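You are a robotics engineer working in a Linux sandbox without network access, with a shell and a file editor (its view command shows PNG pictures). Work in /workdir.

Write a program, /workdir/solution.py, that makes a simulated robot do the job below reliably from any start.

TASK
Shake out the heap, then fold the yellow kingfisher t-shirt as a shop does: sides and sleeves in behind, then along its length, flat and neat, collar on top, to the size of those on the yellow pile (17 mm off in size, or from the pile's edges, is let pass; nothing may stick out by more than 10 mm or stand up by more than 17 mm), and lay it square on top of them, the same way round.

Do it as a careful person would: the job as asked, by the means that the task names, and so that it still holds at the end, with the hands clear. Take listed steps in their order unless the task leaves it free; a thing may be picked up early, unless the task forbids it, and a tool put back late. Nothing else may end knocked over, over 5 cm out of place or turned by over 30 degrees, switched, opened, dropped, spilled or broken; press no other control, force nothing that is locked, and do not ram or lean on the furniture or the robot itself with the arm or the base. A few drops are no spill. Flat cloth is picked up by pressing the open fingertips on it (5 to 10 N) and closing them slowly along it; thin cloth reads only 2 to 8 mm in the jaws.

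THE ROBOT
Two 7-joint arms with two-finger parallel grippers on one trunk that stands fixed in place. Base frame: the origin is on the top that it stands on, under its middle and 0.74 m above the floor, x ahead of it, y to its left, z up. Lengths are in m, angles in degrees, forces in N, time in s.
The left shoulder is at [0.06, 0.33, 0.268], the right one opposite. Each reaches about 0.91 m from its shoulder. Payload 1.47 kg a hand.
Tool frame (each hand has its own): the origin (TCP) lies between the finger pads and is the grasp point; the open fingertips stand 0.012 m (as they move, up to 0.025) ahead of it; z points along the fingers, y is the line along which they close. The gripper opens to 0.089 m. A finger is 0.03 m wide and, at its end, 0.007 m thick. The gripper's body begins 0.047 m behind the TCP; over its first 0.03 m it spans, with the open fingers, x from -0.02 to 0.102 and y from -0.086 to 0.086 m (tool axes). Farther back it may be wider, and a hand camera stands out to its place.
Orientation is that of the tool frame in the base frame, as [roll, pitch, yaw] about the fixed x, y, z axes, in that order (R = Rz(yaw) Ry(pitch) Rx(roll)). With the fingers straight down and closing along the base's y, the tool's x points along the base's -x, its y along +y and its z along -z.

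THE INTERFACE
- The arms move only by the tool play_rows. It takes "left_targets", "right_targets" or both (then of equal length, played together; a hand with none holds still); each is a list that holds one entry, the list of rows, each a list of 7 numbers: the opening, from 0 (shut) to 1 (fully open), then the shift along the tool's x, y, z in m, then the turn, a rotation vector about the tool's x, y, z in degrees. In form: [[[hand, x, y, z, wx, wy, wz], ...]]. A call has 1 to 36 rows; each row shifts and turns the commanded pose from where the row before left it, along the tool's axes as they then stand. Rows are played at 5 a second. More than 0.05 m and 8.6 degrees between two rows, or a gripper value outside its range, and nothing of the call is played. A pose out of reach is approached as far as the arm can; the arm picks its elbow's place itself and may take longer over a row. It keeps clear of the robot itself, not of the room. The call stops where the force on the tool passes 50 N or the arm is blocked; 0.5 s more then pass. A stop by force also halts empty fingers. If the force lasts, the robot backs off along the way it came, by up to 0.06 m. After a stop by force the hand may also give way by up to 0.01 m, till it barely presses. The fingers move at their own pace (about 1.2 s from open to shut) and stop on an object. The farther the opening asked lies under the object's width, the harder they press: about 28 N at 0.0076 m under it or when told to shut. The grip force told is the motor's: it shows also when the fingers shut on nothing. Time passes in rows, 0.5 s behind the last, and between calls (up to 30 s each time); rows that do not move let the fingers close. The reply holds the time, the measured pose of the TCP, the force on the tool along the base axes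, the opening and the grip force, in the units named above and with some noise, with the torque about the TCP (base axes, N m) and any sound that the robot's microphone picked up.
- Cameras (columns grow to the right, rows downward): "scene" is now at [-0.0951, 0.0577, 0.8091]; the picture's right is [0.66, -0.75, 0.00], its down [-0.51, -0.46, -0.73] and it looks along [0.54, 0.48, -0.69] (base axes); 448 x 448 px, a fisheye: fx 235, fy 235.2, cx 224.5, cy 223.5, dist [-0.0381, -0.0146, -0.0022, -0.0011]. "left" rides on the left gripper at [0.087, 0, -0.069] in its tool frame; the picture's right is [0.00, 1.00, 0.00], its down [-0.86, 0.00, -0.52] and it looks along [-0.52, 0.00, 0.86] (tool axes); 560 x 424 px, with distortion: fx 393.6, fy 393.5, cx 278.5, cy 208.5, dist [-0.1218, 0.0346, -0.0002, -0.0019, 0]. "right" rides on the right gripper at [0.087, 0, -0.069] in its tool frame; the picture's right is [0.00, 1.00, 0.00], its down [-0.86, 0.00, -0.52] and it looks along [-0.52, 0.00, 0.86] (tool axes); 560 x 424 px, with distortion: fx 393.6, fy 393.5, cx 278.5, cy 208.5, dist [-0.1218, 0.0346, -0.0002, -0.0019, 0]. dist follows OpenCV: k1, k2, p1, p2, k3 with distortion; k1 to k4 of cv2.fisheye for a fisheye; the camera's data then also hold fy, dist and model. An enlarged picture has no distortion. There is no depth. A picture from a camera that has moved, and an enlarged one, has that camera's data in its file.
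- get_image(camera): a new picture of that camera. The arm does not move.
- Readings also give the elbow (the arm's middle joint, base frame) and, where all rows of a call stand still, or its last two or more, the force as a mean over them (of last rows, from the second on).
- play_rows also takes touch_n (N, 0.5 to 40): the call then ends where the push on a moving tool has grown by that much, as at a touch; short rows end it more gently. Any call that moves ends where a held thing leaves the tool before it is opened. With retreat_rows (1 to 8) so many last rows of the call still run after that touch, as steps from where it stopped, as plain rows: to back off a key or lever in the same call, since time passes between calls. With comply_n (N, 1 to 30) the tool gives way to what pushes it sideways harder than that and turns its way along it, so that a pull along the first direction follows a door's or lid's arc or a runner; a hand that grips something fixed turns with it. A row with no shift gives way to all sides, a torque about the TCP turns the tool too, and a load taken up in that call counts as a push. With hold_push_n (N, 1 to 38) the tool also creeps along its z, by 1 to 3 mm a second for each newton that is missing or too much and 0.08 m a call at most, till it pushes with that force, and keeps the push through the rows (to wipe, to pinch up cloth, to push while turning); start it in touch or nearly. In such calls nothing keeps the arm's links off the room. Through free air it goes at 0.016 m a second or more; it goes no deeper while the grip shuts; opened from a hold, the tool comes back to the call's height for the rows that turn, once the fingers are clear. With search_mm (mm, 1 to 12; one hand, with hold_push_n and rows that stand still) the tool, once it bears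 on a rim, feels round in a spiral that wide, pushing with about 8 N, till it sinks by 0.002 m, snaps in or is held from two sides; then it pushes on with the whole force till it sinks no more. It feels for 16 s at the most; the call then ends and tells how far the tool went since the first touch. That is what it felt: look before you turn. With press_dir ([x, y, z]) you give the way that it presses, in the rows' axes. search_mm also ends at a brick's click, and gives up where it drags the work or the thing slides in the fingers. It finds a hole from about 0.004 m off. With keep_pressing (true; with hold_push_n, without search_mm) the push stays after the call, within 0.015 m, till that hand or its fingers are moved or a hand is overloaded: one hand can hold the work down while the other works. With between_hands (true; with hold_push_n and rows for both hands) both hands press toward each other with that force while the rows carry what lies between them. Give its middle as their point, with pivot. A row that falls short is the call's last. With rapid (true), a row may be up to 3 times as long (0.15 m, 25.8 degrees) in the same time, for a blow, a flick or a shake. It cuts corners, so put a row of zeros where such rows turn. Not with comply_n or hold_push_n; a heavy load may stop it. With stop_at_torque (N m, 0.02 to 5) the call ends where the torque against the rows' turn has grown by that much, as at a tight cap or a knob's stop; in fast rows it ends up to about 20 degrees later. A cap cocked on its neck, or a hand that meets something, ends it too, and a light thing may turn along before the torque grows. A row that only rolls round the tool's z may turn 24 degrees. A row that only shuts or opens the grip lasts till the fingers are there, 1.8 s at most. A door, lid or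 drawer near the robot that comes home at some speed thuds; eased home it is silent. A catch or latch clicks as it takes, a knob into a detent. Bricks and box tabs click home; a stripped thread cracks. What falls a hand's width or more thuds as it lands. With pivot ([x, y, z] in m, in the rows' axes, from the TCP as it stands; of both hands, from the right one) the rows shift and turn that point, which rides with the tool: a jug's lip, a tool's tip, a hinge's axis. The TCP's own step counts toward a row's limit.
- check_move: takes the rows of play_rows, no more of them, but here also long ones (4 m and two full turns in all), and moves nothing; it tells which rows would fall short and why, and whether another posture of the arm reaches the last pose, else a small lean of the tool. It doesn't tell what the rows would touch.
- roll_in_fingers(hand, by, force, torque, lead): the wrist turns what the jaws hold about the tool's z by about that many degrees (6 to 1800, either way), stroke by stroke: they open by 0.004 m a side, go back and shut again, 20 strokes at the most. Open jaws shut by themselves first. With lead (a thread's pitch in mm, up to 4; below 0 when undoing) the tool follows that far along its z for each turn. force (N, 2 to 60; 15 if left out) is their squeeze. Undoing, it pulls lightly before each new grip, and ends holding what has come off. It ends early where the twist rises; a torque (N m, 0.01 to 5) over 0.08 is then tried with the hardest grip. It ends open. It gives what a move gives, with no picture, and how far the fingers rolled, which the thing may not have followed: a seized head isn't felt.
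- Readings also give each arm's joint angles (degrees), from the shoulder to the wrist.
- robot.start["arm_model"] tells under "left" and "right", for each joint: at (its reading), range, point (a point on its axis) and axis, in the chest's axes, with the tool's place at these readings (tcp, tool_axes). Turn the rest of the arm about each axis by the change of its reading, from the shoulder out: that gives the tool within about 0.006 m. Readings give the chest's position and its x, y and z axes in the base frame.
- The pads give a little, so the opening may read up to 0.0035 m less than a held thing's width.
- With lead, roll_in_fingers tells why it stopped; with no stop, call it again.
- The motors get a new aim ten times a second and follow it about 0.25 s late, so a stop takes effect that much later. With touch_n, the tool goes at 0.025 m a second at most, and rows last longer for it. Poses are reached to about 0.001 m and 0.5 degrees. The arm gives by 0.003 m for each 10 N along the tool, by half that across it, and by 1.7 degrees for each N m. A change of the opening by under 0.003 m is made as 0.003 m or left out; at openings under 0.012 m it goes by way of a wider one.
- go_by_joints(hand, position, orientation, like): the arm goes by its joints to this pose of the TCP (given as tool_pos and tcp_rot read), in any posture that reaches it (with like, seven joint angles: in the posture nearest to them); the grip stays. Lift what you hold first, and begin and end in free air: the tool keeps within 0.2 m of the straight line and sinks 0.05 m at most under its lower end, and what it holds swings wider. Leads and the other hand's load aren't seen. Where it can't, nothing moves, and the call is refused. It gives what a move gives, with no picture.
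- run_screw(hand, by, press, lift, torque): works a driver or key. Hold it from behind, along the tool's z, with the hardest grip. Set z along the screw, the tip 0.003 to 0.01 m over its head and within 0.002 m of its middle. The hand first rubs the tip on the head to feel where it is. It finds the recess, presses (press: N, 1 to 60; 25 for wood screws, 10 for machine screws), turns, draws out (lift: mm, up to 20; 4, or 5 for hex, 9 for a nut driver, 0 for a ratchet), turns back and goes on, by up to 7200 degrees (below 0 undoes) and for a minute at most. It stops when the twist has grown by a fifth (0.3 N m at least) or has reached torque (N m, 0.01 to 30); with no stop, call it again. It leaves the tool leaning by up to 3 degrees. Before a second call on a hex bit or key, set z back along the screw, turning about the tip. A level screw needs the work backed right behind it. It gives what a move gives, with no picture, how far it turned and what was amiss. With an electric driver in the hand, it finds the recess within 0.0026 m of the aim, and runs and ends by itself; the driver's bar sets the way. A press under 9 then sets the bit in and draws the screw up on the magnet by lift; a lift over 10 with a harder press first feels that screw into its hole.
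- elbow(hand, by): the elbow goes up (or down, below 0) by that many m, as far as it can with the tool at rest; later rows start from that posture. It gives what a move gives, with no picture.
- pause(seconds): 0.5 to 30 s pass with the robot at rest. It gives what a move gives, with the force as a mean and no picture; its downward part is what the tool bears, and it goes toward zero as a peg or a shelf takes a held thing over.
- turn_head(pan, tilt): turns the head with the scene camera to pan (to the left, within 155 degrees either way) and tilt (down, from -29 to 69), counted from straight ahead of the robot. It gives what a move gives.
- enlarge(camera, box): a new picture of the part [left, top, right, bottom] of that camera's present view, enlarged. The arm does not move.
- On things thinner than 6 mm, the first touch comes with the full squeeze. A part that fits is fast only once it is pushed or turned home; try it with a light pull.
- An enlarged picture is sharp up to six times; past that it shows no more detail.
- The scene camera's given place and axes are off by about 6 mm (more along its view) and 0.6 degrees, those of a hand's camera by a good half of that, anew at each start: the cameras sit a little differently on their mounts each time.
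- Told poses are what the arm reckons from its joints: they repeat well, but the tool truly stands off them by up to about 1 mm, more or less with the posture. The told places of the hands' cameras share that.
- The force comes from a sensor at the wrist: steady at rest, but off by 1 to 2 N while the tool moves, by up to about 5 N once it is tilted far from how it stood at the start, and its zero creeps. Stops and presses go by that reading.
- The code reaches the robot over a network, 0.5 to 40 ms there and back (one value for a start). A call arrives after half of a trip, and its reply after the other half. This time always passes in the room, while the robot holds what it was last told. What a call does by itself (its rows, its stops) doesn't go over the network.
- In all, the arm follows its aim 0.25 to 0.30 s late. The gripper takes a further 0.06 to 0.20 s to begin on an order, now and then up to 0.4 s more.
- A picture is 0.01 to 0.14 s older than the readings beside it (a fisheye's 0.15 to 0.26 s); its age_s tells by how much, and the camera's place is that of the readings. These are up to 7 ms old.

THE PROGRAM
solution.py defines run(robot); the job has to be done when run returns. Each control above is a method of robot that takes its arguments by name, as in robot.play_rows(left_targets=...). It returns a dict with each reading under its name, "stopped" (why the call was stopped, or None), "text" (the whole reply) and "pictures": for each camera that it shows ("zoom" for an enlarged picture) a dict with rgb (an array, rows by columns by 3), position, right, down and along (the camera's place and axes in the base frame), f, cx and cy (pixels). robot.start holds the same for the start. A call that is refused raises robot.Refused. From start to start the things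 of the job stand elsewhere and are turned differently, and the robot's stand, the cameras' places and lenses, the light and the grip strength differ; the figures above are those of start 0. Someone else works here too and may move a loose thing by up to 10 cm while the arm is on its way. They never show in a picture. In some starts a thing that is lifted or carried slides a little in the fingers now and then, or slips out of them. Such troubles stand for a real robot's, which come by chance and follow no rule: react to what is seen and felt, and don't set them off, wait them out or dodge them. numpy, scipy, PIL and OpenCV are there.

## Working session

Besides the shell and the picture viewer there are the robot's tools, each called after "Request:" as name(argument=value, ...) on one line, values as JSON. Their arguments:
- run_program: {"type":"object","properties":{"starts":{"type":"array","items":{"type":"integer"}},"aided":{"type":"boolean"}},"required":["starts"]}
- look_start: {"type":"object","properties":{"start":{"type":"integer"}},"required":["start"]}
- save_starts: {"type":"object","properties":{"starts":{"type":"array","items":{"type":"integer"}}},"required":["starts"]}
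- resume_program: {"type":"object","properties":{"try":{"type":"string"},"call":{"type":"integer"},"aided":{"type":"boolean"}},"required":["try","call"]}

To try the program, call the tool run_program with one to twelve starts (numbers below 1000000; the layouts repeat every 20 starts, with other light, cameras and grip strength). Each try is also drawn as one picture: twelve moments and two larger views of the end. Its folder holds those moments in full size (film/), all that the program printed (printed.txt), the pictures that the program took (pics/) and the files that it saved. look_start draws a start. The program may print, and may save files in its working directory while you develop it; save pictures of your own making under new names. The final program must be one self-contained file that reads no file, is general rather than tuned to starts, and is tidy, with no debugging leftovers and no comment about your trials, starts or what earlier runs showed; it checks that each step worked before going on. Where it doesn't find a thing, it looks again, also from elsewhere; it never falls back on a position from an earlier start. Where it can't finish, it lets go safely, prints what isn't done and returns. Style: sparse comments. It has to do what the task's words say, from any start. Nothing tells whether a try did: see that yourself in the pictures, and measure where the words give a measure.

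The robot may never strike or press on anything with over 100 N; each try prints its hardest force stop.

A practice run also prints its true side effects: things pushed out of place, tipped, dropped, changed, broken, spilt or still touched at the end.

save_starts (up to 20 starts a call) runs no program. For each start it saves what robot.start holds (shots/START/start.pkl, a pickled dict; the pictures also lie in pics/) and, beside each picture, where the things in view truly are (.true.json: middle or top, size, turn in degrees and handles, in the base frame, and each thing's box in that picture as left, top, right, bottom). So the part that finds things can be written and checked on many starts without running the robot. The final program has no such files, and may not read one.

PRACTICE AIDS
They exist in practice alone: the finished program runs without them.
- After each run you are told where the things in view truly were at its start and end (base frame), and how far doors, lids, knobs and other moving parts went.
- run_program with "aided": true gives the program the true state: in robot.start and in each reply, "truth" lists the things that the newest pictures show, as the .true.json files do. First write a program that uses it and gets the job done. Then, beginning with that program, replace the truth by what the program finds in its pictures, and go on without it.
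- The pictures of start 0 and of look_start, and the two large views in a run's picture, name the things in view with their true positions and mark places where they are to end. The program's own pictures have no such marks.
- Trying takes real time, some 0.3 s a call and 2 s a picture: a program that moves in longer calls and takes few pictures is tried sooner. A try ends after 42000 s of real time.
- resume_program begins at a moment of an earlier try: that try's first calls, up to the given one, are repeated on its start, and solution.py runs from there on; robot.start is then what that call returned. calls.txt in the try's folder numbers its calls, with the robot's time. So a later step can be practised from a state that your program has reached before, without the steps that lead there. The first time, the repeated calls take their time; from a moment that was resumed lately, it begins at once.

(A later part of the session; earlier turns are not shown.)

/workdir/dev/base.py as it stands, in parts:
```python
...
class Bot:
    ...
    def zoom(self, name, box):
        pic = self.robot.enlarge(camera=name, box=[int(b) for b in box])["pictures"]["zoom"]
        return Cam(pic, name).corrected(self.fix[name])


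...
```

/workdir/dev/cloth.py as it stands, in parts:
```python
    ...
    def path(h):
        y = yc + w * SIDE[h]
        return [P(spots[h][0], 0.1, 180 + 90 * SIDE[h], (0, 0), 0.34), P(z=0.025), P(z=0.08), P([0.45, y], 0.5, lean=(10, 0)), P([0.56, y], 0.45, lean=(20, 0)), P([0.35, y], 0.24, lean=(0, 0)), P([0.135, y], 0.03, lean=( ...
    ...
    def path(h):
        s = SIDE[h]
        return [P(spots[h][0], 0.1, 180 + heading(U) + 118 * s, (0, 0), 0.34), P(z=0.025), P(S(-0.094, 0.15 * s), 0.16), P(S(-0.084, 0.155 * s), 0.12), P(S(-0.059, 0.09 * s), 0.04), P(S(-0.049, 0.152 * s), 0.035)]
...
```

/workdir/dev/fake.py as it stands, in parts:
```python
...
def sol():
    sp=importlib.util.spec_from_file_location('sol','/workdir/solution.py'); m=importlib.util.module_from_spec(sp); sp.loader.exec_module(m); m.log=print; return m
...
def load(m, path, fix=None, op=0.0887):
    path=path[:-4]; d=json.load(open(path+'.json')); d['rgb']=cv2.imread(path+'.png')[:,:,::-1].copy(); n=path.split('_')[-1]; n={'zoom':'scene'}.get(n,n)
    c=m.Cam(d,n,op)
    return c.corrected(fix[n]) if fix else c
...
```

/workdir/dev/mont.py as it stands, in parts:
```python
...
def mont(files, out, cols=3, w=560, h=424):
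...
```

```bash
cd /workdir; cat dev/cloth.py; cat dev/e2.py; cat dev/e18.py
```

```text
FULL = 0.0887
JAW = 0.03
OTHER = {"left": "right", "right": "left"}
UP, YAW, GRIP = np.eye(7)[2], np.eye(7)[3], np.eye(7)[6]

def tip_pose(xy, z, yaw, lean=(0, 0), w=0.0):
    p = np.r_[xy, z] - TIP * frame(yaw, *lean)[:, 2]
    return np.r_[p, yaw, lean, w / FULL]

def approach(pose):
    far = P([max(pose[0], 0.22), np.clip(pose[1], -0.12, 0.12) if pose[0] < 0.2 else pose[1]], max(0.15, pose[2] + 0.08), pose[3], (0, 0), JAW / FULL)
    return [far, np.r_[pose[:2], pose[2] + 0.05, pose[3:6], JAW / FULL]]

def edge_pinch(b, spots, z=0.0, w=JAW, pics=False, tilt=3.0):
    """spots: hand -> (place of the inner finger's face, inward direction); the hands stand above them."""
    yaws = {h: nearest(heading(spots[h][1]) + 90, b.pose(h)[3], 180) for h in spots}
    todo = list(spots)
    for deeper in (0, 0.005, 0.011):
        def pose(h, t, up=0.0):
            at, n = spots[h]
            gap = (w + deeper) * (1 - t)
            return tip_pose(at + n * (deeper - gap / 2), z - 0.001 - extra[h] + up + gap * 0.5 * math.radians(tilt), yaws[h], n * tilt, gap)
        extra = dict.fromkeys(todo, 0.0)
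        b.go({h: [pose(h, 0, 0.03), pose(h, 0, 0.016)] for h in todo})
        b.go({h: pose(h, 0) for h in todo}, step=0.008); show(b, "pressed")
        if pics:
            for h in todo: b.look(h)
        extra = {h: np.clip((7 - b.force(h)[2]) / 2500, -0.012, 0.004) for h in todo}
        b.play({h: [pose(h, t) for t in np.r_[np.arange(0, 9) / 8, 1]] for h in todo}); show(b, "shut")
        todo = [h for h in todo if b.opening(h) < 0.001]
        if not todo:
            return True
        log("MISS", todo)
        b.go({h: b.pose(h) + 0.025 * UP for h in todo})
    return False

def keys(b):
    t = truth(b); c = np.array(t["own_corners"])[:, :2]; N = np.array(t["neck"])[:2]
    O = c[:2].mean(0); U = (N - O) / np.linalg.norm(N - O); V = np.array([-U[1], U[0]])
    hem = sorted(c[:2], key=lambda p: -p @ V); cuff = sorted(c[2:], key=lambda p: -p @ V)
    log("keys", O.round(3), round(heading(U), 1), "len %.3f" % np.linalg.norm(N - O), [(round((p - O) @ U, 3), round((p - O) @ V, 3)) for p in hem + cuff])
    return O, U, V, dict(zip((1, -1), hem)), dict(zip((1, -1), cuff)), N

def survey(b):
    b.park(); b.zoom("scene", [154, 154, 314, 314]); show(b, "survey")

def hem_lay(b):
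    t = truth(b); c = np.array(t["own_corners"])[:2, :2]; c = c[np.argsort(-c[:, 1])]
    V = (c[0] - c[1]) / np.linalg.norm(c[0] - c[1]); U = np.array([V[1], -V[0]])
    spots = {h: (c[i] + 0.013 * U - SIDE[h] * 0.017 * V, U) for i, h in enumerate(HANDS)}
    w = np.linalg.norm(c[0] - c[1]) / 2 - 0.017; yc = -0.02
    def path(h):
        y = yc + w * SIDE[h]
        return [P(spots[h][0], 0.1, 180 + 90 * SIDE[h], (0, 0), 0.34), P(z=0.025), P(z=0.08), P([0.45, y], 0.5, lean=(10, 0)), P([0.56, y], 0.45, lean=(20, 0)), P([0.35, y], 0.24, lean=(0, 0)), P([0.135, y], 0.03, lean=(-35, 0))]
    b.stage({h: path(h) for h in HANDS}, (0,))
    assert edge_pinch(b, spots)
    b.go({h: path(h)[2:] for h in HANDS}, step=0.04); show(b, "hem laid")
    b.go({h: P(grip=0.34) for h in HANDS}, wait=1)
    b.go({h: [P(z=0.12), P([0.3, 0.2 * SIDE[h]], 0.2, lean=(0, 0))] for h in HANDS})

def splay(b):
    O, U, V, hem, cuff, N = keys(b)
    S = lambda u, v: N + u * U + v * V
    spots = {h: (S(-0.052, 0.148 * SIDE[h]), -unit(heading(U) + 28 * SIDE[h])) for h in HANDS}
    def path(h):
        s = SIDE[h]
        return [P(spots[h][0], 0.1, 180 + heading(U) + 118 * s, (0, 0), 0.34), P(z=0.025), P(S(-0.094, 0.15 * s), 0.16), P(S(-0.084, 0.155 * s), 0.12), P(S(-0.059, 0.09 * s), 0.04), P(S(-0.049, 0.152 * s), 0.035)]
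    b.stage({h: path(h) for h in HANDS}, (0,))
    assert edge_pinch(b, spots)
    b.go({h: path(h)[2:] for h in HANDS}, step=0.03); show(b, "splayed")
    b.go({h: P(grip=0.34) for h in HANDS}, wait=1)
    b.go({h: P(b.pos(h)[:2] + 0.02 * U, 0.1) for h in HANDS})

def pat(b, places, yaw, z, clear, w=0.025):
    """places: hand -> points."""
    b.go({h: [tip_pose(p, t, nearest(yaw[h], b.pose(h)[3], 180), w=w) for p in ps for t in (clear, clear - 0.001, z, z, clear)] for h, ps in places.items()}, step=0.045); show(b, "patted")

def pat_sleeves(b):
    O, U, V, hem, cuff, N = keys(b)
    places = {h: [N + u * U + v * SIDE[h] * V for u, v in ((-0.065, 0.16), (-0.10, 0.165), (-0.135, 0.17), (-0.09, 0.205), (-0.12, 0.205))] for h in HANDS}
    yaw = {h: 180 + heading(U) + 25 * SIDE[h] for h in HANDS}
    b.stage({h: [tip_pose(places[h][0], z, yaw[h]) for z in (0.1, 0)] for h in HANDS}, (0,))
    pat(b, places, yaw, 0.002, 0.035, 0.012)
    b.go({h: P(z=0.12) for h in HANDS})

def hem_fold(b, O, U, V, length, v=0.07, end=0.385):
    spots = {h: (O + 0.015 * U + SIDE[h] * v * V, U) for h in HANDS}
    r = (end - 0.03) / 2
    def path(h, ts):
        yaw = 180 + heading(U) + 90 * SIDE[h]
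        return [tip_pose(spots[h][0] + U * r * (1 - math.cos(math.pi * t)), 0.002 + 0.68 * r * math.sin(math.pi * t) + 0.022 * min(1, 2 * t), yaw, -25 * t * U) for t in ts]
    b.stage({h: approach(path(h, [0])[0]) + path(h, (0, .25, .5, .75, 1)) for h in HANDS}, (0,))
    assert edge_pinch(b, spots, pics=True)
    rows = {h: path(h, np.arange(1, 21) / 20) for h in HANDS}
    b.play(rows); show(b, "hem folded")
    b.play({h: [rows[h][-1] + np.r_[U * d, z, 0, 0, 0, g] for d, z, g in ((0.005, 0.001, 0.12), (0.01, 0.002, 0.24), (0.015, 0.003, 0.34), (0.022, 0.004, 0.34), (0.03, 0.01, 0.34), (0.035, 0.04, 0.34), (0.035, 0.08, 0.34))] for h in HANDS}); show(b, "released")

def side_fold(b, s, O, U, V, hem, cuff, flat, half=0.0945, top=0.014):
    """hem, cuff: (place, inward direction) of the two pinches."""
    near = "left" if s > 0 else "right"
    spots = {OTHER[near]: hem, near: cuff}
    def paths(lean, ts):
        out = {}
        for h, (at, n) in spots.items():
            at = flat if h == near else at
            u, v0 = (at - O) @ U, s * (at - O) @ V
            r = v0 - half - (0.014 if h == near else 0.0)
            yaw = nearest(heading(n) + 90, 180, 180)
            skew = nearest(heading(n) - heading(-s * V), 0)
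            rows = []
            for t in ts:
                v = v0 - r * (1 - math.cos(math.pi * t))
                z = 0.72 * r * math.sin(math.pi * t) + (top if h == near else 0.010) * min(1, 2 * t) + 0.002
                rows.append(tip_pose(O + u * U + s * v * V, z, yaw - 2 * skew * t, s * V * lean[h] * t))
            out[h] = rows
        return out
    for ln in ((25, 12), (25, 0), (12, 0), (0, 0)):
        lean = {near: ln[0], OTHER[near]: ln[1]}
        goals = {h: approach(p[0]) + p for h, p in paths(lean, (0, .25, .5, .75, 1)).items()}
        room = b.plan(goals)[1]; log("lean", ln, room)
        if room > 0.015: break
    b.stage(goals)
    assert edge_pinch(b, spots, pics=True)
    rows = paths(lean, np.r_[0, np.arange(0, 13) / 12])
    flip = {h: YAW * 180 * round((b.pose(h)[3] - rows[h][0][3]) / 180) for h in HANDS}
    b.play({h: [p + flip[h] for p in rows[h]] for h in HANDS}); show(b, "folded")
    b.look(near)
    inw = {h: np.r_[spots[h][1] - 2 * (spots[h][1] @ U) * U, 0, 0, 0, 0, 0] for h in HANDS}
    b.play({h: [rows[h][-1] + flip[h] + inw[h] * d + UP * z + GRIP * g for d, z, g in ((0.005, 0.001, 0.12), (0.01, 0.002, 0.24), (0.015, 0.003, 0.34), (0.022, 0.004, 0.34), (0.03, 0.008, 0.34), (0.035, 0.04, 0.34), (0.035, 0.07, 0.34))] for h in HANDS}); show(b, "released")
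    b.look(near)
    N = O + 0.421 * U
    b.go({OTHER[near]: P([0.25, -0.2 * s], 0.2, lean=(0, 0)), near: P(lean=(0, 0))})
    pat(b, {near: [N + u * U + s * v * V for u, v in ((-0.045, 0.07), (-0.08, 0.07), (-0.115, 0.07), (-0.065, 0.025), (-0.10, 0.025), (-0.135, 0.025), (-0.085, -0.02), (-0.12, -0.02))]}, {near: 180 + heading(U)}, 0.004 if s < 0 else 0.006, 0.045, 0.015)

def home(b):
    for h in HANDS:
        s = SIDE[h]
        b.take(b.robot.go_by_joints(hand=h, position=[0.42, 0.42 * s, 0.3], orientation=[180, 0, 0], like=[-14, -21, 0, 126, 0, 75, -14]))

def run(robot):
    b = Bot(robot); k = which(robot)
    robot.turn_head(pan=0, tilt=62)
    home(b); show(b, "home", True)
    b.zoom("scene", [104, 84, 344, 324])
    near = np.array([0.203, 0.032]) if k in (1, 4) else np.array([0.193, 0.028])
    far = np.array([0.386, 0.150]) if k in (1, 4) else np.array([0.377, 0.148])
    g = 0.35
    yr, yl = {1: (135, 225), 4: (135, 225), 0: (135, 225), 2: (135,225)}[k]
    b.go({"right": P(near, 0.14, yr, grip=g), "left": P(far, 0.2, yl, grip=g)}); show(b, "above", True)
    b.go({"right": P(near, 0.04), "left": P(far, 0.04)}); show(b, "low")
    b.look("left"); b.look("right")
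    if k in (1, 0):
        for h in HANDS:
            b.go({h: P(z=0.015)}, touch_n=4); show(b, "touch " + h)
        b.go({h: P() for h in HANDS}, wait=1); show(b, "still")
        b.play({h: [b.pose(h) * [1,1,1,1,1,1,0] + [0,0,0,0,0,0,x] for x in np.r_[np.linspace(g, 0, 6), 0]] for h in HANDS}, hold_push_n=7); show(b, "shut")
    else:
        b.go({h: P(z=0.0245) for h in HANDS}, step=0.008); show(b, "pressed")
        b.play({h: [b.pose(h) * [1,1,1,1,1,1,0] + [0,0,0,0,0,0,x] for x in np.r_[np.linspace(g, 0, 6), 0]] for h in HANDS}); show(b, "shut")
    b.look("left"); b.look("right")
    b.go({"right": [P(z=0.12), P([0.42, -0.20], 0.5, 90)], "left": [P(z=0.12), P([0.42, 0.20], 0.5, 270)]}); show(b, "lifted", True)
    b.zoom("scene", [104, 24, 344, 264])
    for y in (0.225, 0.24, 0.25, 0.26, 0.27, 0.28):
        b.go({h: P([0.42, y * SIDE[h]]) for h in HANDS}); show(b, "stretch")
        if b.force("right")[1] - b.force("left")[1] > 3: break
    b.zoom("scene", [104, 24, 344, 264]); b.look("left")
    y = b.pos("left")[1] - 0.005
    if k in (1, 2):
        b.go({h: [P([0.66, y * SIDE[h]], 0.36, lean=(20, 0)), P([0.66, y * SIDE[h] - 0.03], 0.12), P([0.50, y * SIDE[h] - 0.05], 0.09, lean=(0, 0))] for h in HANDS}); show(b, "edge")
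        b.zoom("scene", [104, 84, 344, 324])
        b.go({"left": P([0.2, y - 0.05], 0.06, lean=(0, 20)), "right": P([0.2, -y - 0.05], 0.06, lean=(-20, 0))}); show(b, "dragged", True)
    else:
        rows = {h: [P([0.42, y * SIDE[h]], z) for z in (0.38, 0.5, 0.5, 0.38, 0.5, 0.5)] for h in HANDS}
        b.go(rows, step=0.13, rapid=True); show(b, "shaken")
        b.zoom("scene", [104, 24, 344, 264])
        b.go({h: [P([0.25, y * SIDE[h] - 0.04], 0.5), P([0.25, y * SIDE[h] - 0.04], 0.36), P([0.52, y * SIDE[h] - 0.04], 0.04)] for h in HANDS}); show(b, "laid", True)
    b.zoom("scene", [104, 84, 344, 324])
    b.go({h: P(grip=0.4) for h in HANDS}, wait=2)
    b.go({h: [P(z=0.15), P([0.42, 0.45 * SIDE[h]], 0.3, lean=(0, 0))] for h in HANDS}); show(b, "off")
    b.zoom("scene", [104, 84, 344, 324])

def pile_truth(b):
    t = max((t for t in b.last["truth"] if t["name"].startswith("folded")), key=lambda t: t["centre"][2])
    return np.array(t["centre"][:2]), t["yaw"] - 90

def pose_of(r, tip, yaw, w=0.0):
    d = r[:, 2]
    lean = d[:2] / max(np.hypot(d[0], d[1]), 1e-9) * math.degrees(math.acos(np.clip(-d[2], -1, 1)))
    return np.r_[tip - TIP * d, nearest(heading(-((frame(0, *lean) @ DOWN).T @ r[:, 0])), yaw), lean, w / FULL]

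def corner_hold(h, tip, axis, gamma, turn, slope, w=0.0):
    s = SIDE[h]
    m = -unit(s * gamma)
    yaw = 180 + s * (gamma - 90)
    r = rz(axis) @ about([0, 1, 0], -turn) @ frame(yaw, *m * (90 - slope))
    return pose_of(r, tip, yaw + axis - s * turn * gamma / 90, w)

def carry_paths(M, a0, half, R, C, a1, gamma, hang, end, top=0.054, tilt=12):
    U, A = unit(a0), unit(a1)
    far = C + 0.1145 * A
    high = top + R + 0.045
    out = {}
    for h in HANDS:
        g, sl, en = gamma[h], hang[h], end[h]
        mix = lambda t: 90 - tilt + t * (sl - 90 + tilt)
        lift = [(M, 0.002, a0, 0, mix(0)), (M, 0.03, a0, 10, mix(0.25)), (M - 0.02 * U, 0.09, a0, 30, mix(0.55)), (M - 0.06 * U, 0.16, a0, 60, mix(0.85)), (M - 0.09 * U, high, a0, 85, sl)]
        over = [(far, high, a1, 95, sl)]
        lay = []
        for t in np.arange(0, 13) / 12:
            th = t * math.pi / 2
            lay.append((far + A * (0.0 - (R + 0.002) * math.sin(th) ** 1.2), top + 0.018 + (R - 0.018) * max(math.cos(th), 0) ** 1.2, a1, 100 + 75 * t, sl + (en - sl) * t))
        f = lambda seq: [corner_hold(h, np.r_[m + SIDE[h] * half * unit(a + 90), z], a, g, t, s) for m, z, a, t, s in seq]
        out[h] = f(lift), f(over), f(lay)
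    return out
def pinch(b, hold, w):
    """hold(hand, gap, deeper, z) gives the pose."""
    todo = list(HANDS)
    for deeper in (0, 0.005, 0.011):
        extra = dict.fromkeys(todo, 0.0)
        def pose(h, t, up=0.0):
            gap = (w + deeper) * (1 - t)
            return hold(h, gap, deeper, -0.001 - extra[h] + up + 0.003)
        b.go({h: [pose(h, 0, 0.045), pose(h, 0, 0.024)] for h in todo})
        b.go({h: pose(h, 0, 0.002) for h in todo}, step=0.008); show(b, "pressed")
        for h in todo: b.look(h)
        extra = {h: np.clip((7 - b.force(h)[2]) / 2500, -0.012, 0.004) - 0.002 for h in todo}
        b.play({h: [pose(h, t) for t in np.r_[np.arange(0, 9) / 8, 1]] for h in todo}); show(b, "shut")
        todo = [h for h in todo if b.opening(h) < 0.001]
        if not todo:
            return True
        log("MISS", todo)
        b.go({h: b.pose(h) + 0.03 * UP for h in todo})
    return False

def views(b, C):
    b.go({"left": P(z=0.25, lean=(0, 0)), "right": P([0.4, 0.05], 0.25, lean=(0, 0))})
    b.park()
    h = "left"
    if b.plan({h: [P(C + [0.03, 0], 0.36, 180, (10, 0), 0.8)] * 2}, (0,))[1] > 0:
        b.stage({h: [P(C + [0.03, 0], 0.36, 180, (10, 0), 0.8)] * 2}, (0,)); b.look(h)
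    b.stage({h: [P(C + [0, -0.22], 0.12, 270, (0, 80), 0.34)] * 2}, (0,)); b.look(h)

def run(robot):
    b = Bot(robot); show(b, "start", True)
    C, a = pile_truth(b); top = 0.054
    a0 = -1.0; U = unit(a0); V = unit(a0 + 90)
    half = 0.064; M = np.array([0.521, -0.025]); R = 0.521 - 0.338
    both = lambda v: dict.fromkeys(HANDS, v)
    paths = carry_paths(M, a0, half, R, C, a, both(45), {"left": 0, "right": 30}, both(-35), tilt=10)
    def hold(h, gap, deeper, z):
        m = -unit(a0 + SIDE[h] * 45)
        return corner_hold(h, np.r_[M + SIDE[h] * half * V + m * (deeper - gap / 2), z], a0, 45, 0, 80, gap) + flip[h]
    flip = both(0)
    goals = {h: [hold(h, 0.04, 0, 0.1)] + paths[h][0] + paths[h][1] + paths[h][2][::3] for h in HANDS}
    b.stage(goals)
    flip = {h: YAW * 180 * round((b.pose(h)[3] - goals[h][0][3]) / 180) for h in HANDS}
    lift, over, lay = [{h: [p + flip[h] for p in paths[h][i]] for h in HANDS} for i in range(3)]
    assert pinch(b, hold, 0.04)
    for h in HANDS: b.look(h)
    b.go({h: lift[h][1:] for h in HANDS}, step=0.03); show(b, "lifted")
    b.zoom("scene", [134, 84, 314, 264])
    b.go(over, step=0.03, wait=2); show(b, "hang")
    b.zoom("scene", [84, 124, 224, 264])
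    b.go({h: lay[h][0] for h in HANDS}, step=0.02)
    b.go({h: lay[h][1:] for h in HANDS}); show(b, "laid", True)
    b.zoom("scene", [84, 144, 224, 284])
    out = {h: -frame(*lay[h][-1][3:6])[:, 2] for h in HANDS}
    b.play({h: [lay[h][-1] + np.r_[out[h] * d, 0, 0, 0, g] for d, g in ((0, 0.1), (0.002, 0.18), (0.008, 0.2), (0.018, 0.2), (0.03, 0.2), (0.06, 0.2))] for h in HANDS}); show(b, "released")
    views(b, C); show(b, "end"); log(truth(b))
    b.park(); b.zoom("scene", [114, 174, 194, 254])
```

```bash
cd /workdir; cat dev/fake.py dev/mont.py dev/last.sh tmp/t6.py; cat dev/e13.py dev/e14.py; ls runs/022_start0 runs/004_start1 runs/004_start1/pics
```

```text
import pickle, importlib.util, sys
def sol():
    sp=importlib.util.spec_from_file_location('sol','/workdir/solution.py'); m=importlib.util.module_from_spec(sp); sp.loader.exec_module(m); m.log=print; return m
class R:
    start=pickle.load(open('/workdir/shots/1/start.pkl','rb'))

import numpy as np
def diag(m, b, h, goals, twist=0, flip=0, every=2):
    A=b.arms[h]; g=np.array(goals,float)
    rows=[g[0]]+b.route({h:g},0.04,10,start={h:g[0]})[h]
    q=A.postures(g[0],[g[0][3]+flip],[twist])
    for i,row in enumerate(rows):
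        q,miss=A.toward(q,row[:3],(m.frame(*row[3:6])@m.rz(-flip))[None],3)
        c=A.balls(q)
        if i%every==0:
            print(i,row[:6].round(2),q[0].round(),'miss %.3f elb %.2f,%.2f base %.3f pole %.3f cam %.3f'%(miss[0],c[0,3,0],c[0,3,2],(np.linalg.norm(c[0,8:,:2]-m.SHOULDER[h],axis=1)-A.RADII[8:]-0.07).min(),(np.linalg.norm(c[0,2:,:2],axis=1)-A.RADII[2:]).min()-0.04,c[0,-1,2]))

import json, cv2, glob
def load(m, path, fix=None, op=0.0887):
    path=path[:-4]; d=json.load(open(path+'.json')); d['rgb']=cv2.imread(path+'.png')[:,:,::-1].copy(); n=path.split('_')[-1]; n={'zoom':'scene'}.get(n,n)
    c=m.Cam(d,n,op)
    return c.corrected(fix[n]) if fix else c
def top(a):
    a=np.asarray(a)
    return np.ascontiguousarray(a[::-1,::-1])
import sys, cv2, numpy as np, glob, os
def mont(files, out, cols=3, w=560, h=424):
    ims=[]
    for f in files:
        im=cv2.imread(f) if isinstance(f,str) else f
        s=min(w/im.shape[1],h/im.shape[0]); im=cv2.resize(im,None,fx=s,fy=s,interpolation=cv2.INTER_AREA if s<1 else cv2.INTER_CUBIC)
        c=np.zeros((h,w,3),np.uint8); c[:im.shape[0],:im.shape[1]]=im[:h,:w]
        if isinstance(f,str):
            p=f.split('/'); lab=(p[-3][-11:]+' ' if len(p)>2 and p[-2] in('pics','film') else (p[-2][-11:]+' ' if len(p)>1 else ''))+p[-1][:-4]
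            cv2.putText(c,lab,(3,13),0,0.42,(0,0,0),3); cv2.putText(c,lab,(3,13),0,0.42,(255,255,255),1)
        ims.append(c)
    while len(ims)%cols: ims.append(np.zeros((h,w,3),np.uint8))
    cv2.imwrite(out,np.vstack([np.hstack(ims[i:i+cols]) for i in range(0,len(ims),cols)]),[cv2.IMWRITE_JPEG_QUALITY,90])
if __name__=="__main__":
    cols,w,h=map(int,sys.argv[1:4]); mont(sys.argv[4:],'/workdir/tmp/m.jpg',cols,w,h)
#!/bin/sh
cd /workdir; d=$(ls -d runs/* | tail -1); echo $d; cut -c1-${4:-170} $d/log.txt | grep -v "^    [lr] .*XXX"; python3 dev/mont.py $1 $2 $3 $(ls $d/pics/*.png | tail -n +2)
import sys,glob,time,pickle; sys.path.insert(0,'/workdir/dev')
import fake, numpy as np, json, cv2
from mont import mont
m=fake.sol(); ims=[]; fx=pickle.load(open('tmp/fix.pkl','rb'))
def draw(im,o,col):
    cv2.polylines(im,[np.round((o-m.CORNER)/m.CELL).astype(np.int32)[:,::-1].copy()],True,col,1)
fs=[sorted(glob.glob('runs/004_start0/pics/*zoom.png'))[-1],sorted(glob.glob('runs/004_start1/pics/*zoom.png'))[-1]]+sorted(glob.glob('runs/017_start0/pics/*zoom.png'))[:2]+sorted(glob.glob('runs/018_start0/pics/*zoom.png'))+sorted(glob.glob('runs/019_start0/pics/*zoom.png'))
for f in fs:
    c=fake.load(m,f,fx[int(f.split('start')[1][0])])
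    im=m.plan_view(c,c.rgb,0.003)[0][:,:,::-1].astype(np.uint8).copy()
    for o in m.blobs(m.cloth_mask([c],0.003)): draw(im,o,(255,0,0))
    for x in range(100,700,100): im[x,::4]=255
    for y in range(100,1200,100): im[::4,y]=255
    ims.append(fake.top(im[60:620,200:760]))
mont(ims,'tmp/m.jpg',4,480,480)
for s in fx:
    c=fake.load(m,'runs/023_start%d/pics/006_zoom.png'%s,fx[s]); rgb=m.plan_view(c,c.rgb)[0][500:600,300:500].mean(1)
    y=m.yellowness(rgb); print(s,500+np.where(y>(y.max()+y[-10])/2)[0][[0,-1]],end=' ')

def run(robot):
    b = Bot(robot); show(b, "start", True)
    pat_sleeves(b); survey(b)
    O, U, V, hem, cuff, N = keys(b)
    for s in (-1, 1):
        O_, U_, V_, hem, cuff, N_ = keys(b)
        n = -unit(heading(U) + s * 120); e = np.array([-n[1], n[0]]); e = -e if e @ U > 0 else e
        side_fold(b, s, O, U, V, (hem[s] + 0.018 * U - 0.014 * s * V, -s * V), (cuff[s] + 0.014 * n + 0.012 * e, n), N - 0.089 * U + s * 0.226 * V, top=0.010 if s < 0 else 0.018)
        survey(b)
    t = truth(b); O = O + U * ((np.array(t["own_corners"])[:2, :2].mean(0) - O) @ U)
    hem_fold(b, O, U, V, 0.42); survey(b)

def run(robot):
    b = Bot(robot); show(b, "start", True)
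    O = np.array([0.130, -0.014]); U = unit(-1.0); V = unit(89.0)
    hem_fold(b, O, U, V, 0.42, v=0.068, end=0.41)
    for h in HANDS: b.look(h)
    survey(b); log(truth(b))
runs/004_start1:
calls.txt
film
film.png
pics
printed.txt
solution.py

runs/004_start1/pics:
000_left.json
000_left.png
000_right.json
000_right.png
000_scene.json
000_scene.png
005_zoom.json
005_zoom.png
008_left.json
008_left.png
009_right.json
009_right.png
016_left.json
016_left.png
017_right.json
017_right.png
019_zoom.json
019_zoom.png
023_zoom.json
023_zoom.png
024_left.json
024_left.png
026_zoom.json
026_zoom.png
029_zoom.json
029_zoom.png
033_zoom.json
033_zoom.png

runs/022_start0:
calls.txt
film
film.png
log.txt
pics
printed.txt
solution.py
```

View /workdir/tmp/m.jpg

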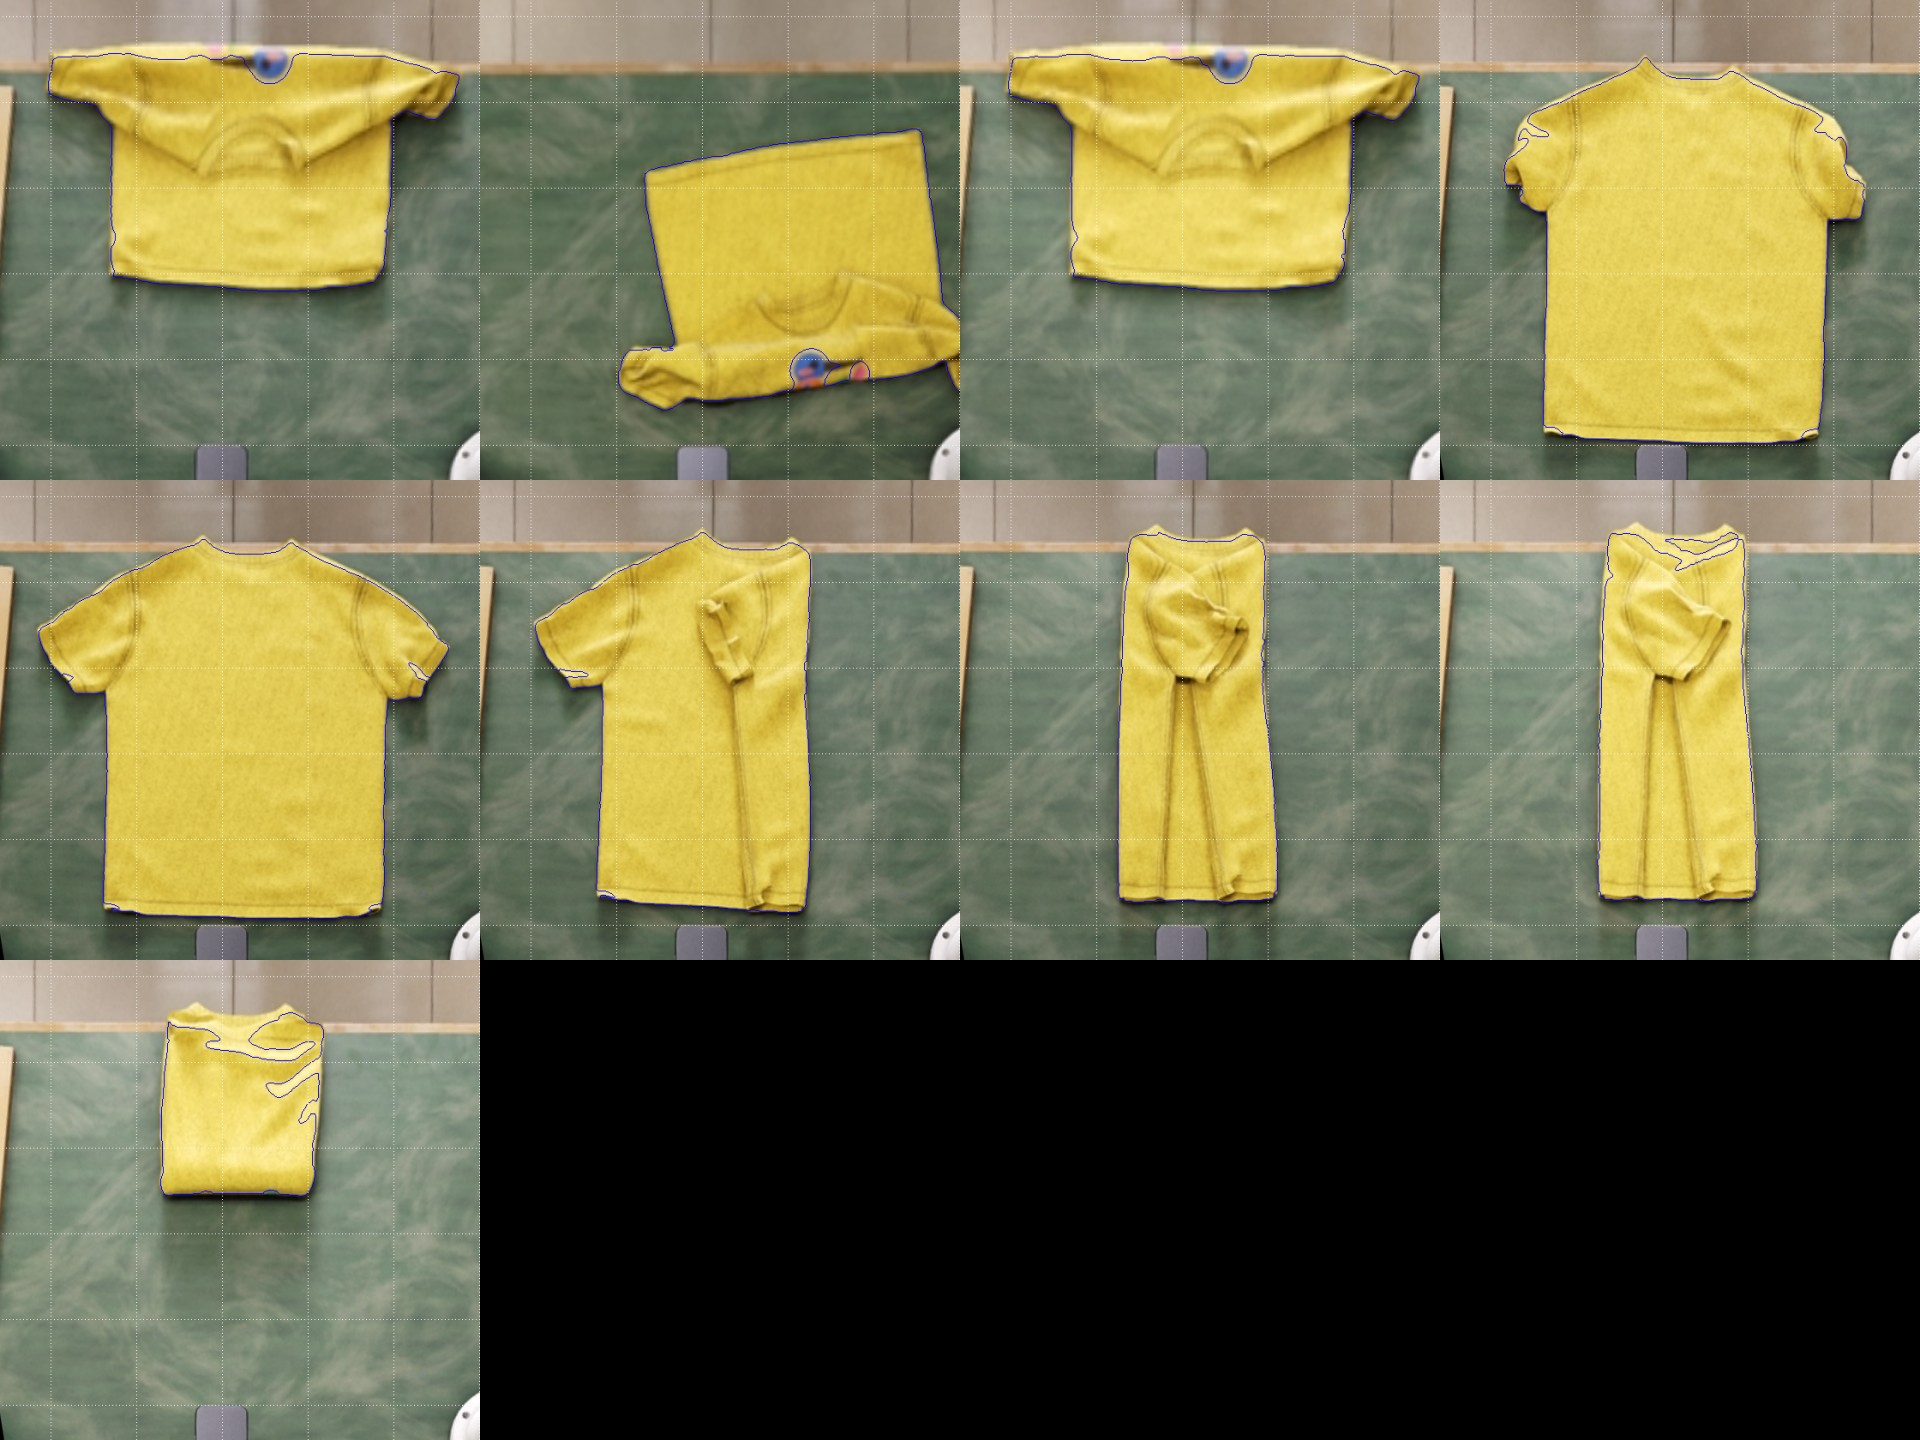

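```bash
cd /workdir; ls shots | tr '\n' ' '; cat > tmp/t7.py <<'E'
import sys,glob,time,pickle; sys.path.insert(0,'/workdir/dev')
import fake, numpy as np, json, cv2
from mont import mont
m=fake.sol(); fx=pickle.load(open('tmp/fix.pkl','rb'))
ims=[]
fs=[sorted(glob.glob('runs/019_start0/pics/*zoom.png'))[-1]]+['runs/023_start%d/pics/006_zoom.png'%s for s in fx]
for f in fs:
    rgb=cv2.GaussianBlur(cv2.imread(f)[:,:,::-1].astype(np.float32),(0,0),0.8).reshape(-1,3)
    r,g,b=rgb.T
    x=(r-g); y=g-b
    H=np.histogram2d(y,x,bins=(220,160),range=((-20,200),(-60,100)))[0]
    im=cv2.applyColorMap(np.uint8(np.clip(np.log1p(H)*45,0,255)),cv2.COLORMAP_JET)[::-1]
    im=cv2.resize(im,None,fx=2,fy=2,interpolation=0).copy()
    im[:,120]=255
    for k in range(0,200,50): im[(200-k)*2-1,::3]=255
    for k in range(-50,100,50): im[::3,(k+60)*2]=255
    ims.append(im)
mont(ims,'tmp/m.jpg',5,320,440)
E
python3 tmp/t7.py
```

```text
0 1 10 11 12 13 14 15 16 17 18 19 2 3 4 5 6 7 8 9 
```

View /workdir/tmp/m.jpg

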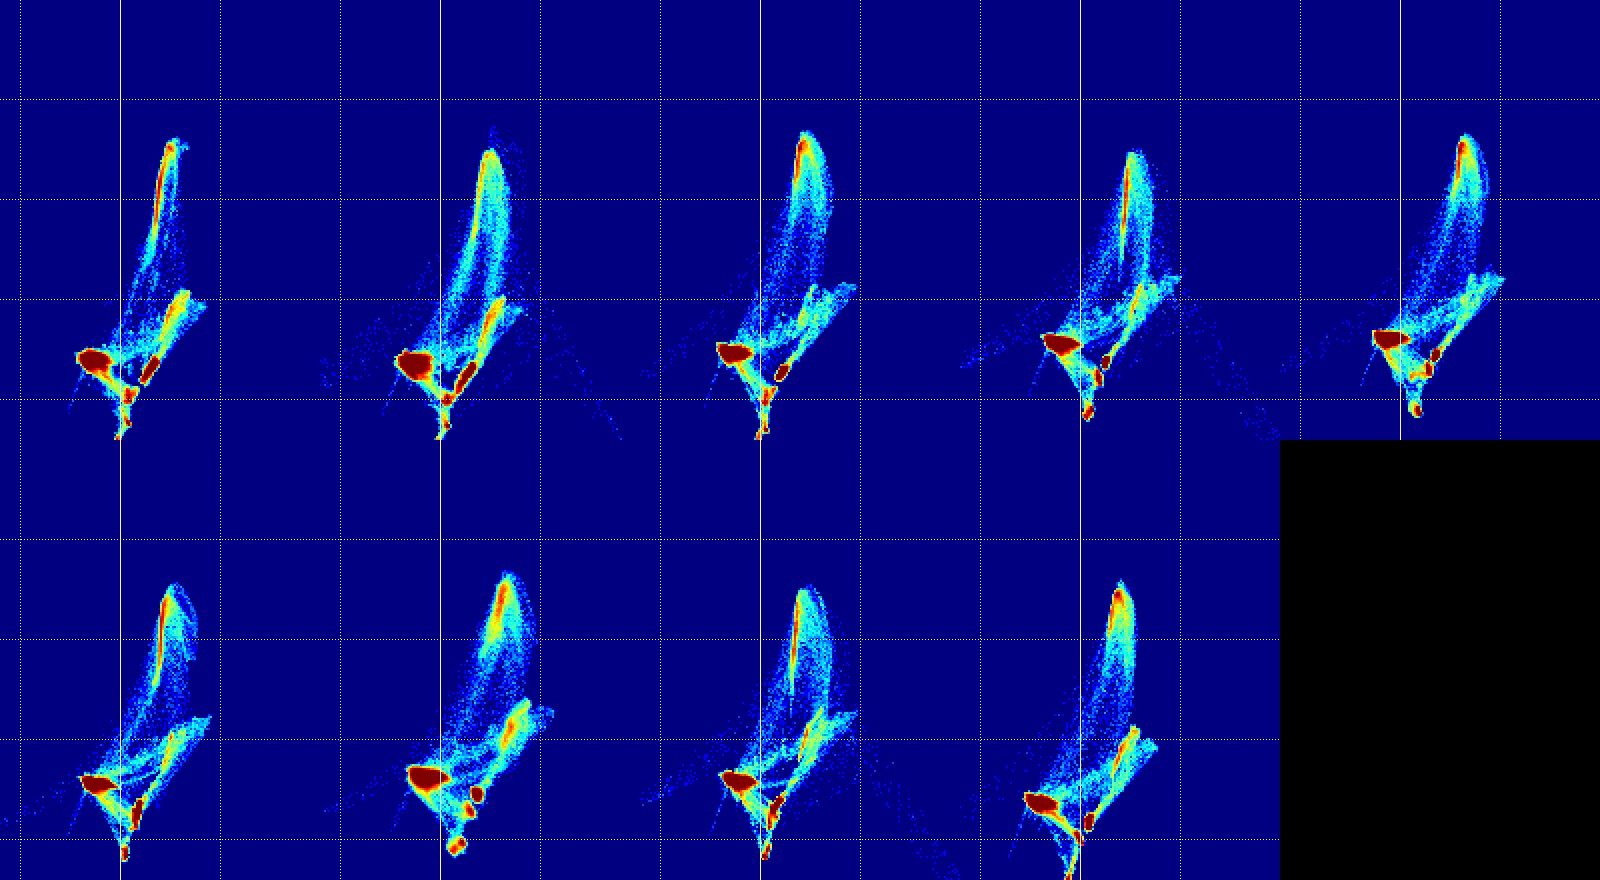

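```bash
cd /workdir; cut -c1-190 runs/022_start0/log.txt | head -50; python3 dev/mont.py 4 480 380 $(ls runs/022_start0/pics/*.png | tail -n +2)
```

```text
## start t=206.1 real=0 
    l [0.3999, 0.4694, 0.2996] [180.0, -0.0, -0.0] F [0.1, -0.2, 0.2] op 0.0303 0.1 elb 0.0049 [-21.5, -21.6, -0.6, 126.4, -0.3, 75.2, -22.0]
    r [0.4001, -0.4698, 0.3002] [180.0, 0.0, 0.0] F [0.3, -0.3, 0.0] op 0.0303 0.1 elb 0.0048 [-21.8, -21.7, -0.5, 126.5, -0.2, 75.2, -22.0]
    T [[0.539, -0.054, 0.008], [0.544, 0.018, 0.006], [0.446, -0.065, 0.014], [0.478, 0.003, 0.011]] neck [0.555, -0.021, 0.002] open 0.27 top 0.037
stage room -0.029 {'left': ([48.0, 26.0, -25.0, 101.0, 23.0, 60.0, 146.0], (180.00000000000003)), 'right': ([-22.0, 29.0, 50.0, 108.0, -15.0, 57.0, -11.0], (0.0))}
## pressed t=214.4 real=30 
    l [0.5392, 0.0557, 0.0293] [314.0, -7.0, -7.0] F [-0.1, 0.2, 1.9] op 0.0405 0.3 elb 0.223 
    r [0.5368, -0.1064, 0.0291] [224.0, -7.0, 7.0] F [0.0, 0.0, 1.9] op 0.0408 0.6 elb 0.2729 
    T [[0.539, -0.052, 0.006], [0.545, 0.017, 0.005], [0.447, -0.065, 0.014], [0.478, 0.003, 0.01]] neck [0.555, -0.021, 0.002] open 0.27 top 0.033
## shut t=216.9 real=96 
    l [0.528, 0.0426, 0.0309] [314.0, -7.0, -7.0] F [1.4, 1.6, 6.8] op 0.0065 10.2 elb 0.217 
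    r [0.525, -0.0922, 0.0314] [224.0, -7.0, 7.0] F [1.9, -1.1, 7.4] op 0.0037 27.9 elb 0.2687 
    T [[0.541, -0.052, 0.006], [0.545, 0.016, 0.005], [0.449, -0.065, 0.014], [0.48, 0.002, 0.01]] neck [0.557, -0.02, 0.002] open 0.26 top 0.033
## lifted t=220.1 real=159 
    l [0.4345, 0.0575, 0.2999] [271.0, -5.0, -45.0] F [0.0, -0.2, -0.3] op 0.0048 28.1 elb 0.056 
    r [0.4191, -0.1011, 0.2989] [254.0, 29.0, 39.0] F [-0.1, -0.2, -0.2] op 0.0037 28.2 elb 0.0182 
    T [[0.476, -0.076, 0.27], [0.447, 0.01, 0.29], [0.469, -0.041, 0.161], [0.44, 0.002, 0.21]] neck [0.458, 0.049, 0.238] open 0.12 top 0.298
## hang t=223.8 real=229 
    l [0.4839, 0.4669, 0.2992] [264.0, 1.0, -45.0] F [0.0, -0.1, 0.0] op 0.0048 27.7 elb 0.167 
    r [0.4625, 0.3077, 0.2953] [255.0, 40.0, 39.0] F [-0.2, -0.9, -0.7] op 0.0037 28.5 elb 0.1228 
    T [[0.522, 0.336, 0.27], [0.495, 0.418, 0.29], [0.512, 0.367, 0.158], [0.488, 0.41, 0.209]] neck [0.506, 0.459, 0.24] open 0.12 top 0.298
## laid t=228.2 real=328 
    l [0.29, 0.4783, 0.0886] [223.0, 32.0, -40.0] F [0.1, -0.1, 0.5] op 0.0048 27.7 elb 0.0561 [-4.6, -5.0, -61.4, 155.1, 45.6, 64.3, -56.3]
    r [0.2788, 0.3204, 0.0885] [309.0, 37.0, 36.0] F [-0.3, -0.8, -0.2] op 0.0031 27.2 elb -0.015 [-63.1, -52.6, 125.2, 107.1, -42.7, -7.6, 7.1]
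    T [[0.302, 0.331, 0.087], [0.293, 0.433, 0.081], [0.399, 0.358, 0.072], [0.375, 0.413, 0.069]] neck [0.349, 0.462, 0.087] open 0.24 top 0.117
## released t=229.9 real=363 
    l [0.2606, 0.5131, 0.1248] [222.0, 32.0, -41.0] F [0.1, 0.1, 0.2] op 0.0173 0.1 elb 0.009 
    r [0.2585, 0.3012, 0.1087] [309.0, 38.0, 36.0] F [0.0, -0.7, -0.3] op 0.0177 0.1 elb -0.038 
    T [[0.281, 0.347, 0.079], [0.282, 0.434, 0.072], [0.4, 0.357, 0.072], [0.375, 0.412, 0.07]] neck [0.352, 0.461, 0.085] open 0.26 top 0.116
stage room 0.062 {'left': ([-12.0, -34.0, 0.0, 129.0, 2.0, 76.0, -12.0], (0.0))}
stage room 0.042 {'left': ([76.0, 40.0, -25.0, 109.0, -29.0, 101.0, 150.0], (0.0))}
## end t=243.2 real=381 
    l [0.3685, 0.1731, 0.1203] [270.0, 0.0, 80.0] F [0.5, -0.9, -0.1] op 0.0173 0.1 elb 0.138 
    r [0.3997, -0.4693, 0.3003] [180.0, -0.0, -0.0] F [0.5, 0.2, 0.0] op 0.0177 0.0 elb 0.0052 
    T [[0.281, 0.347, 0.079], [0.282, 0.434, 0.072], [0.4, 0.357, 0.072], [0.375, 0.412, 0.07]] neck [0.352, 0.461, 0.085] open 0.26 top 0.116
{'name': 'yellow kingfisher t-shirt', 'centre': [0.396, 0.407, 0.072], 'corners': [[0.488, 0.327, 0.069], [0.463, 0.493, 0.063], [0.282, 0.482, 0.072], [0.279, 0.31, 0.064]], 'top_z': 0.116,
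```

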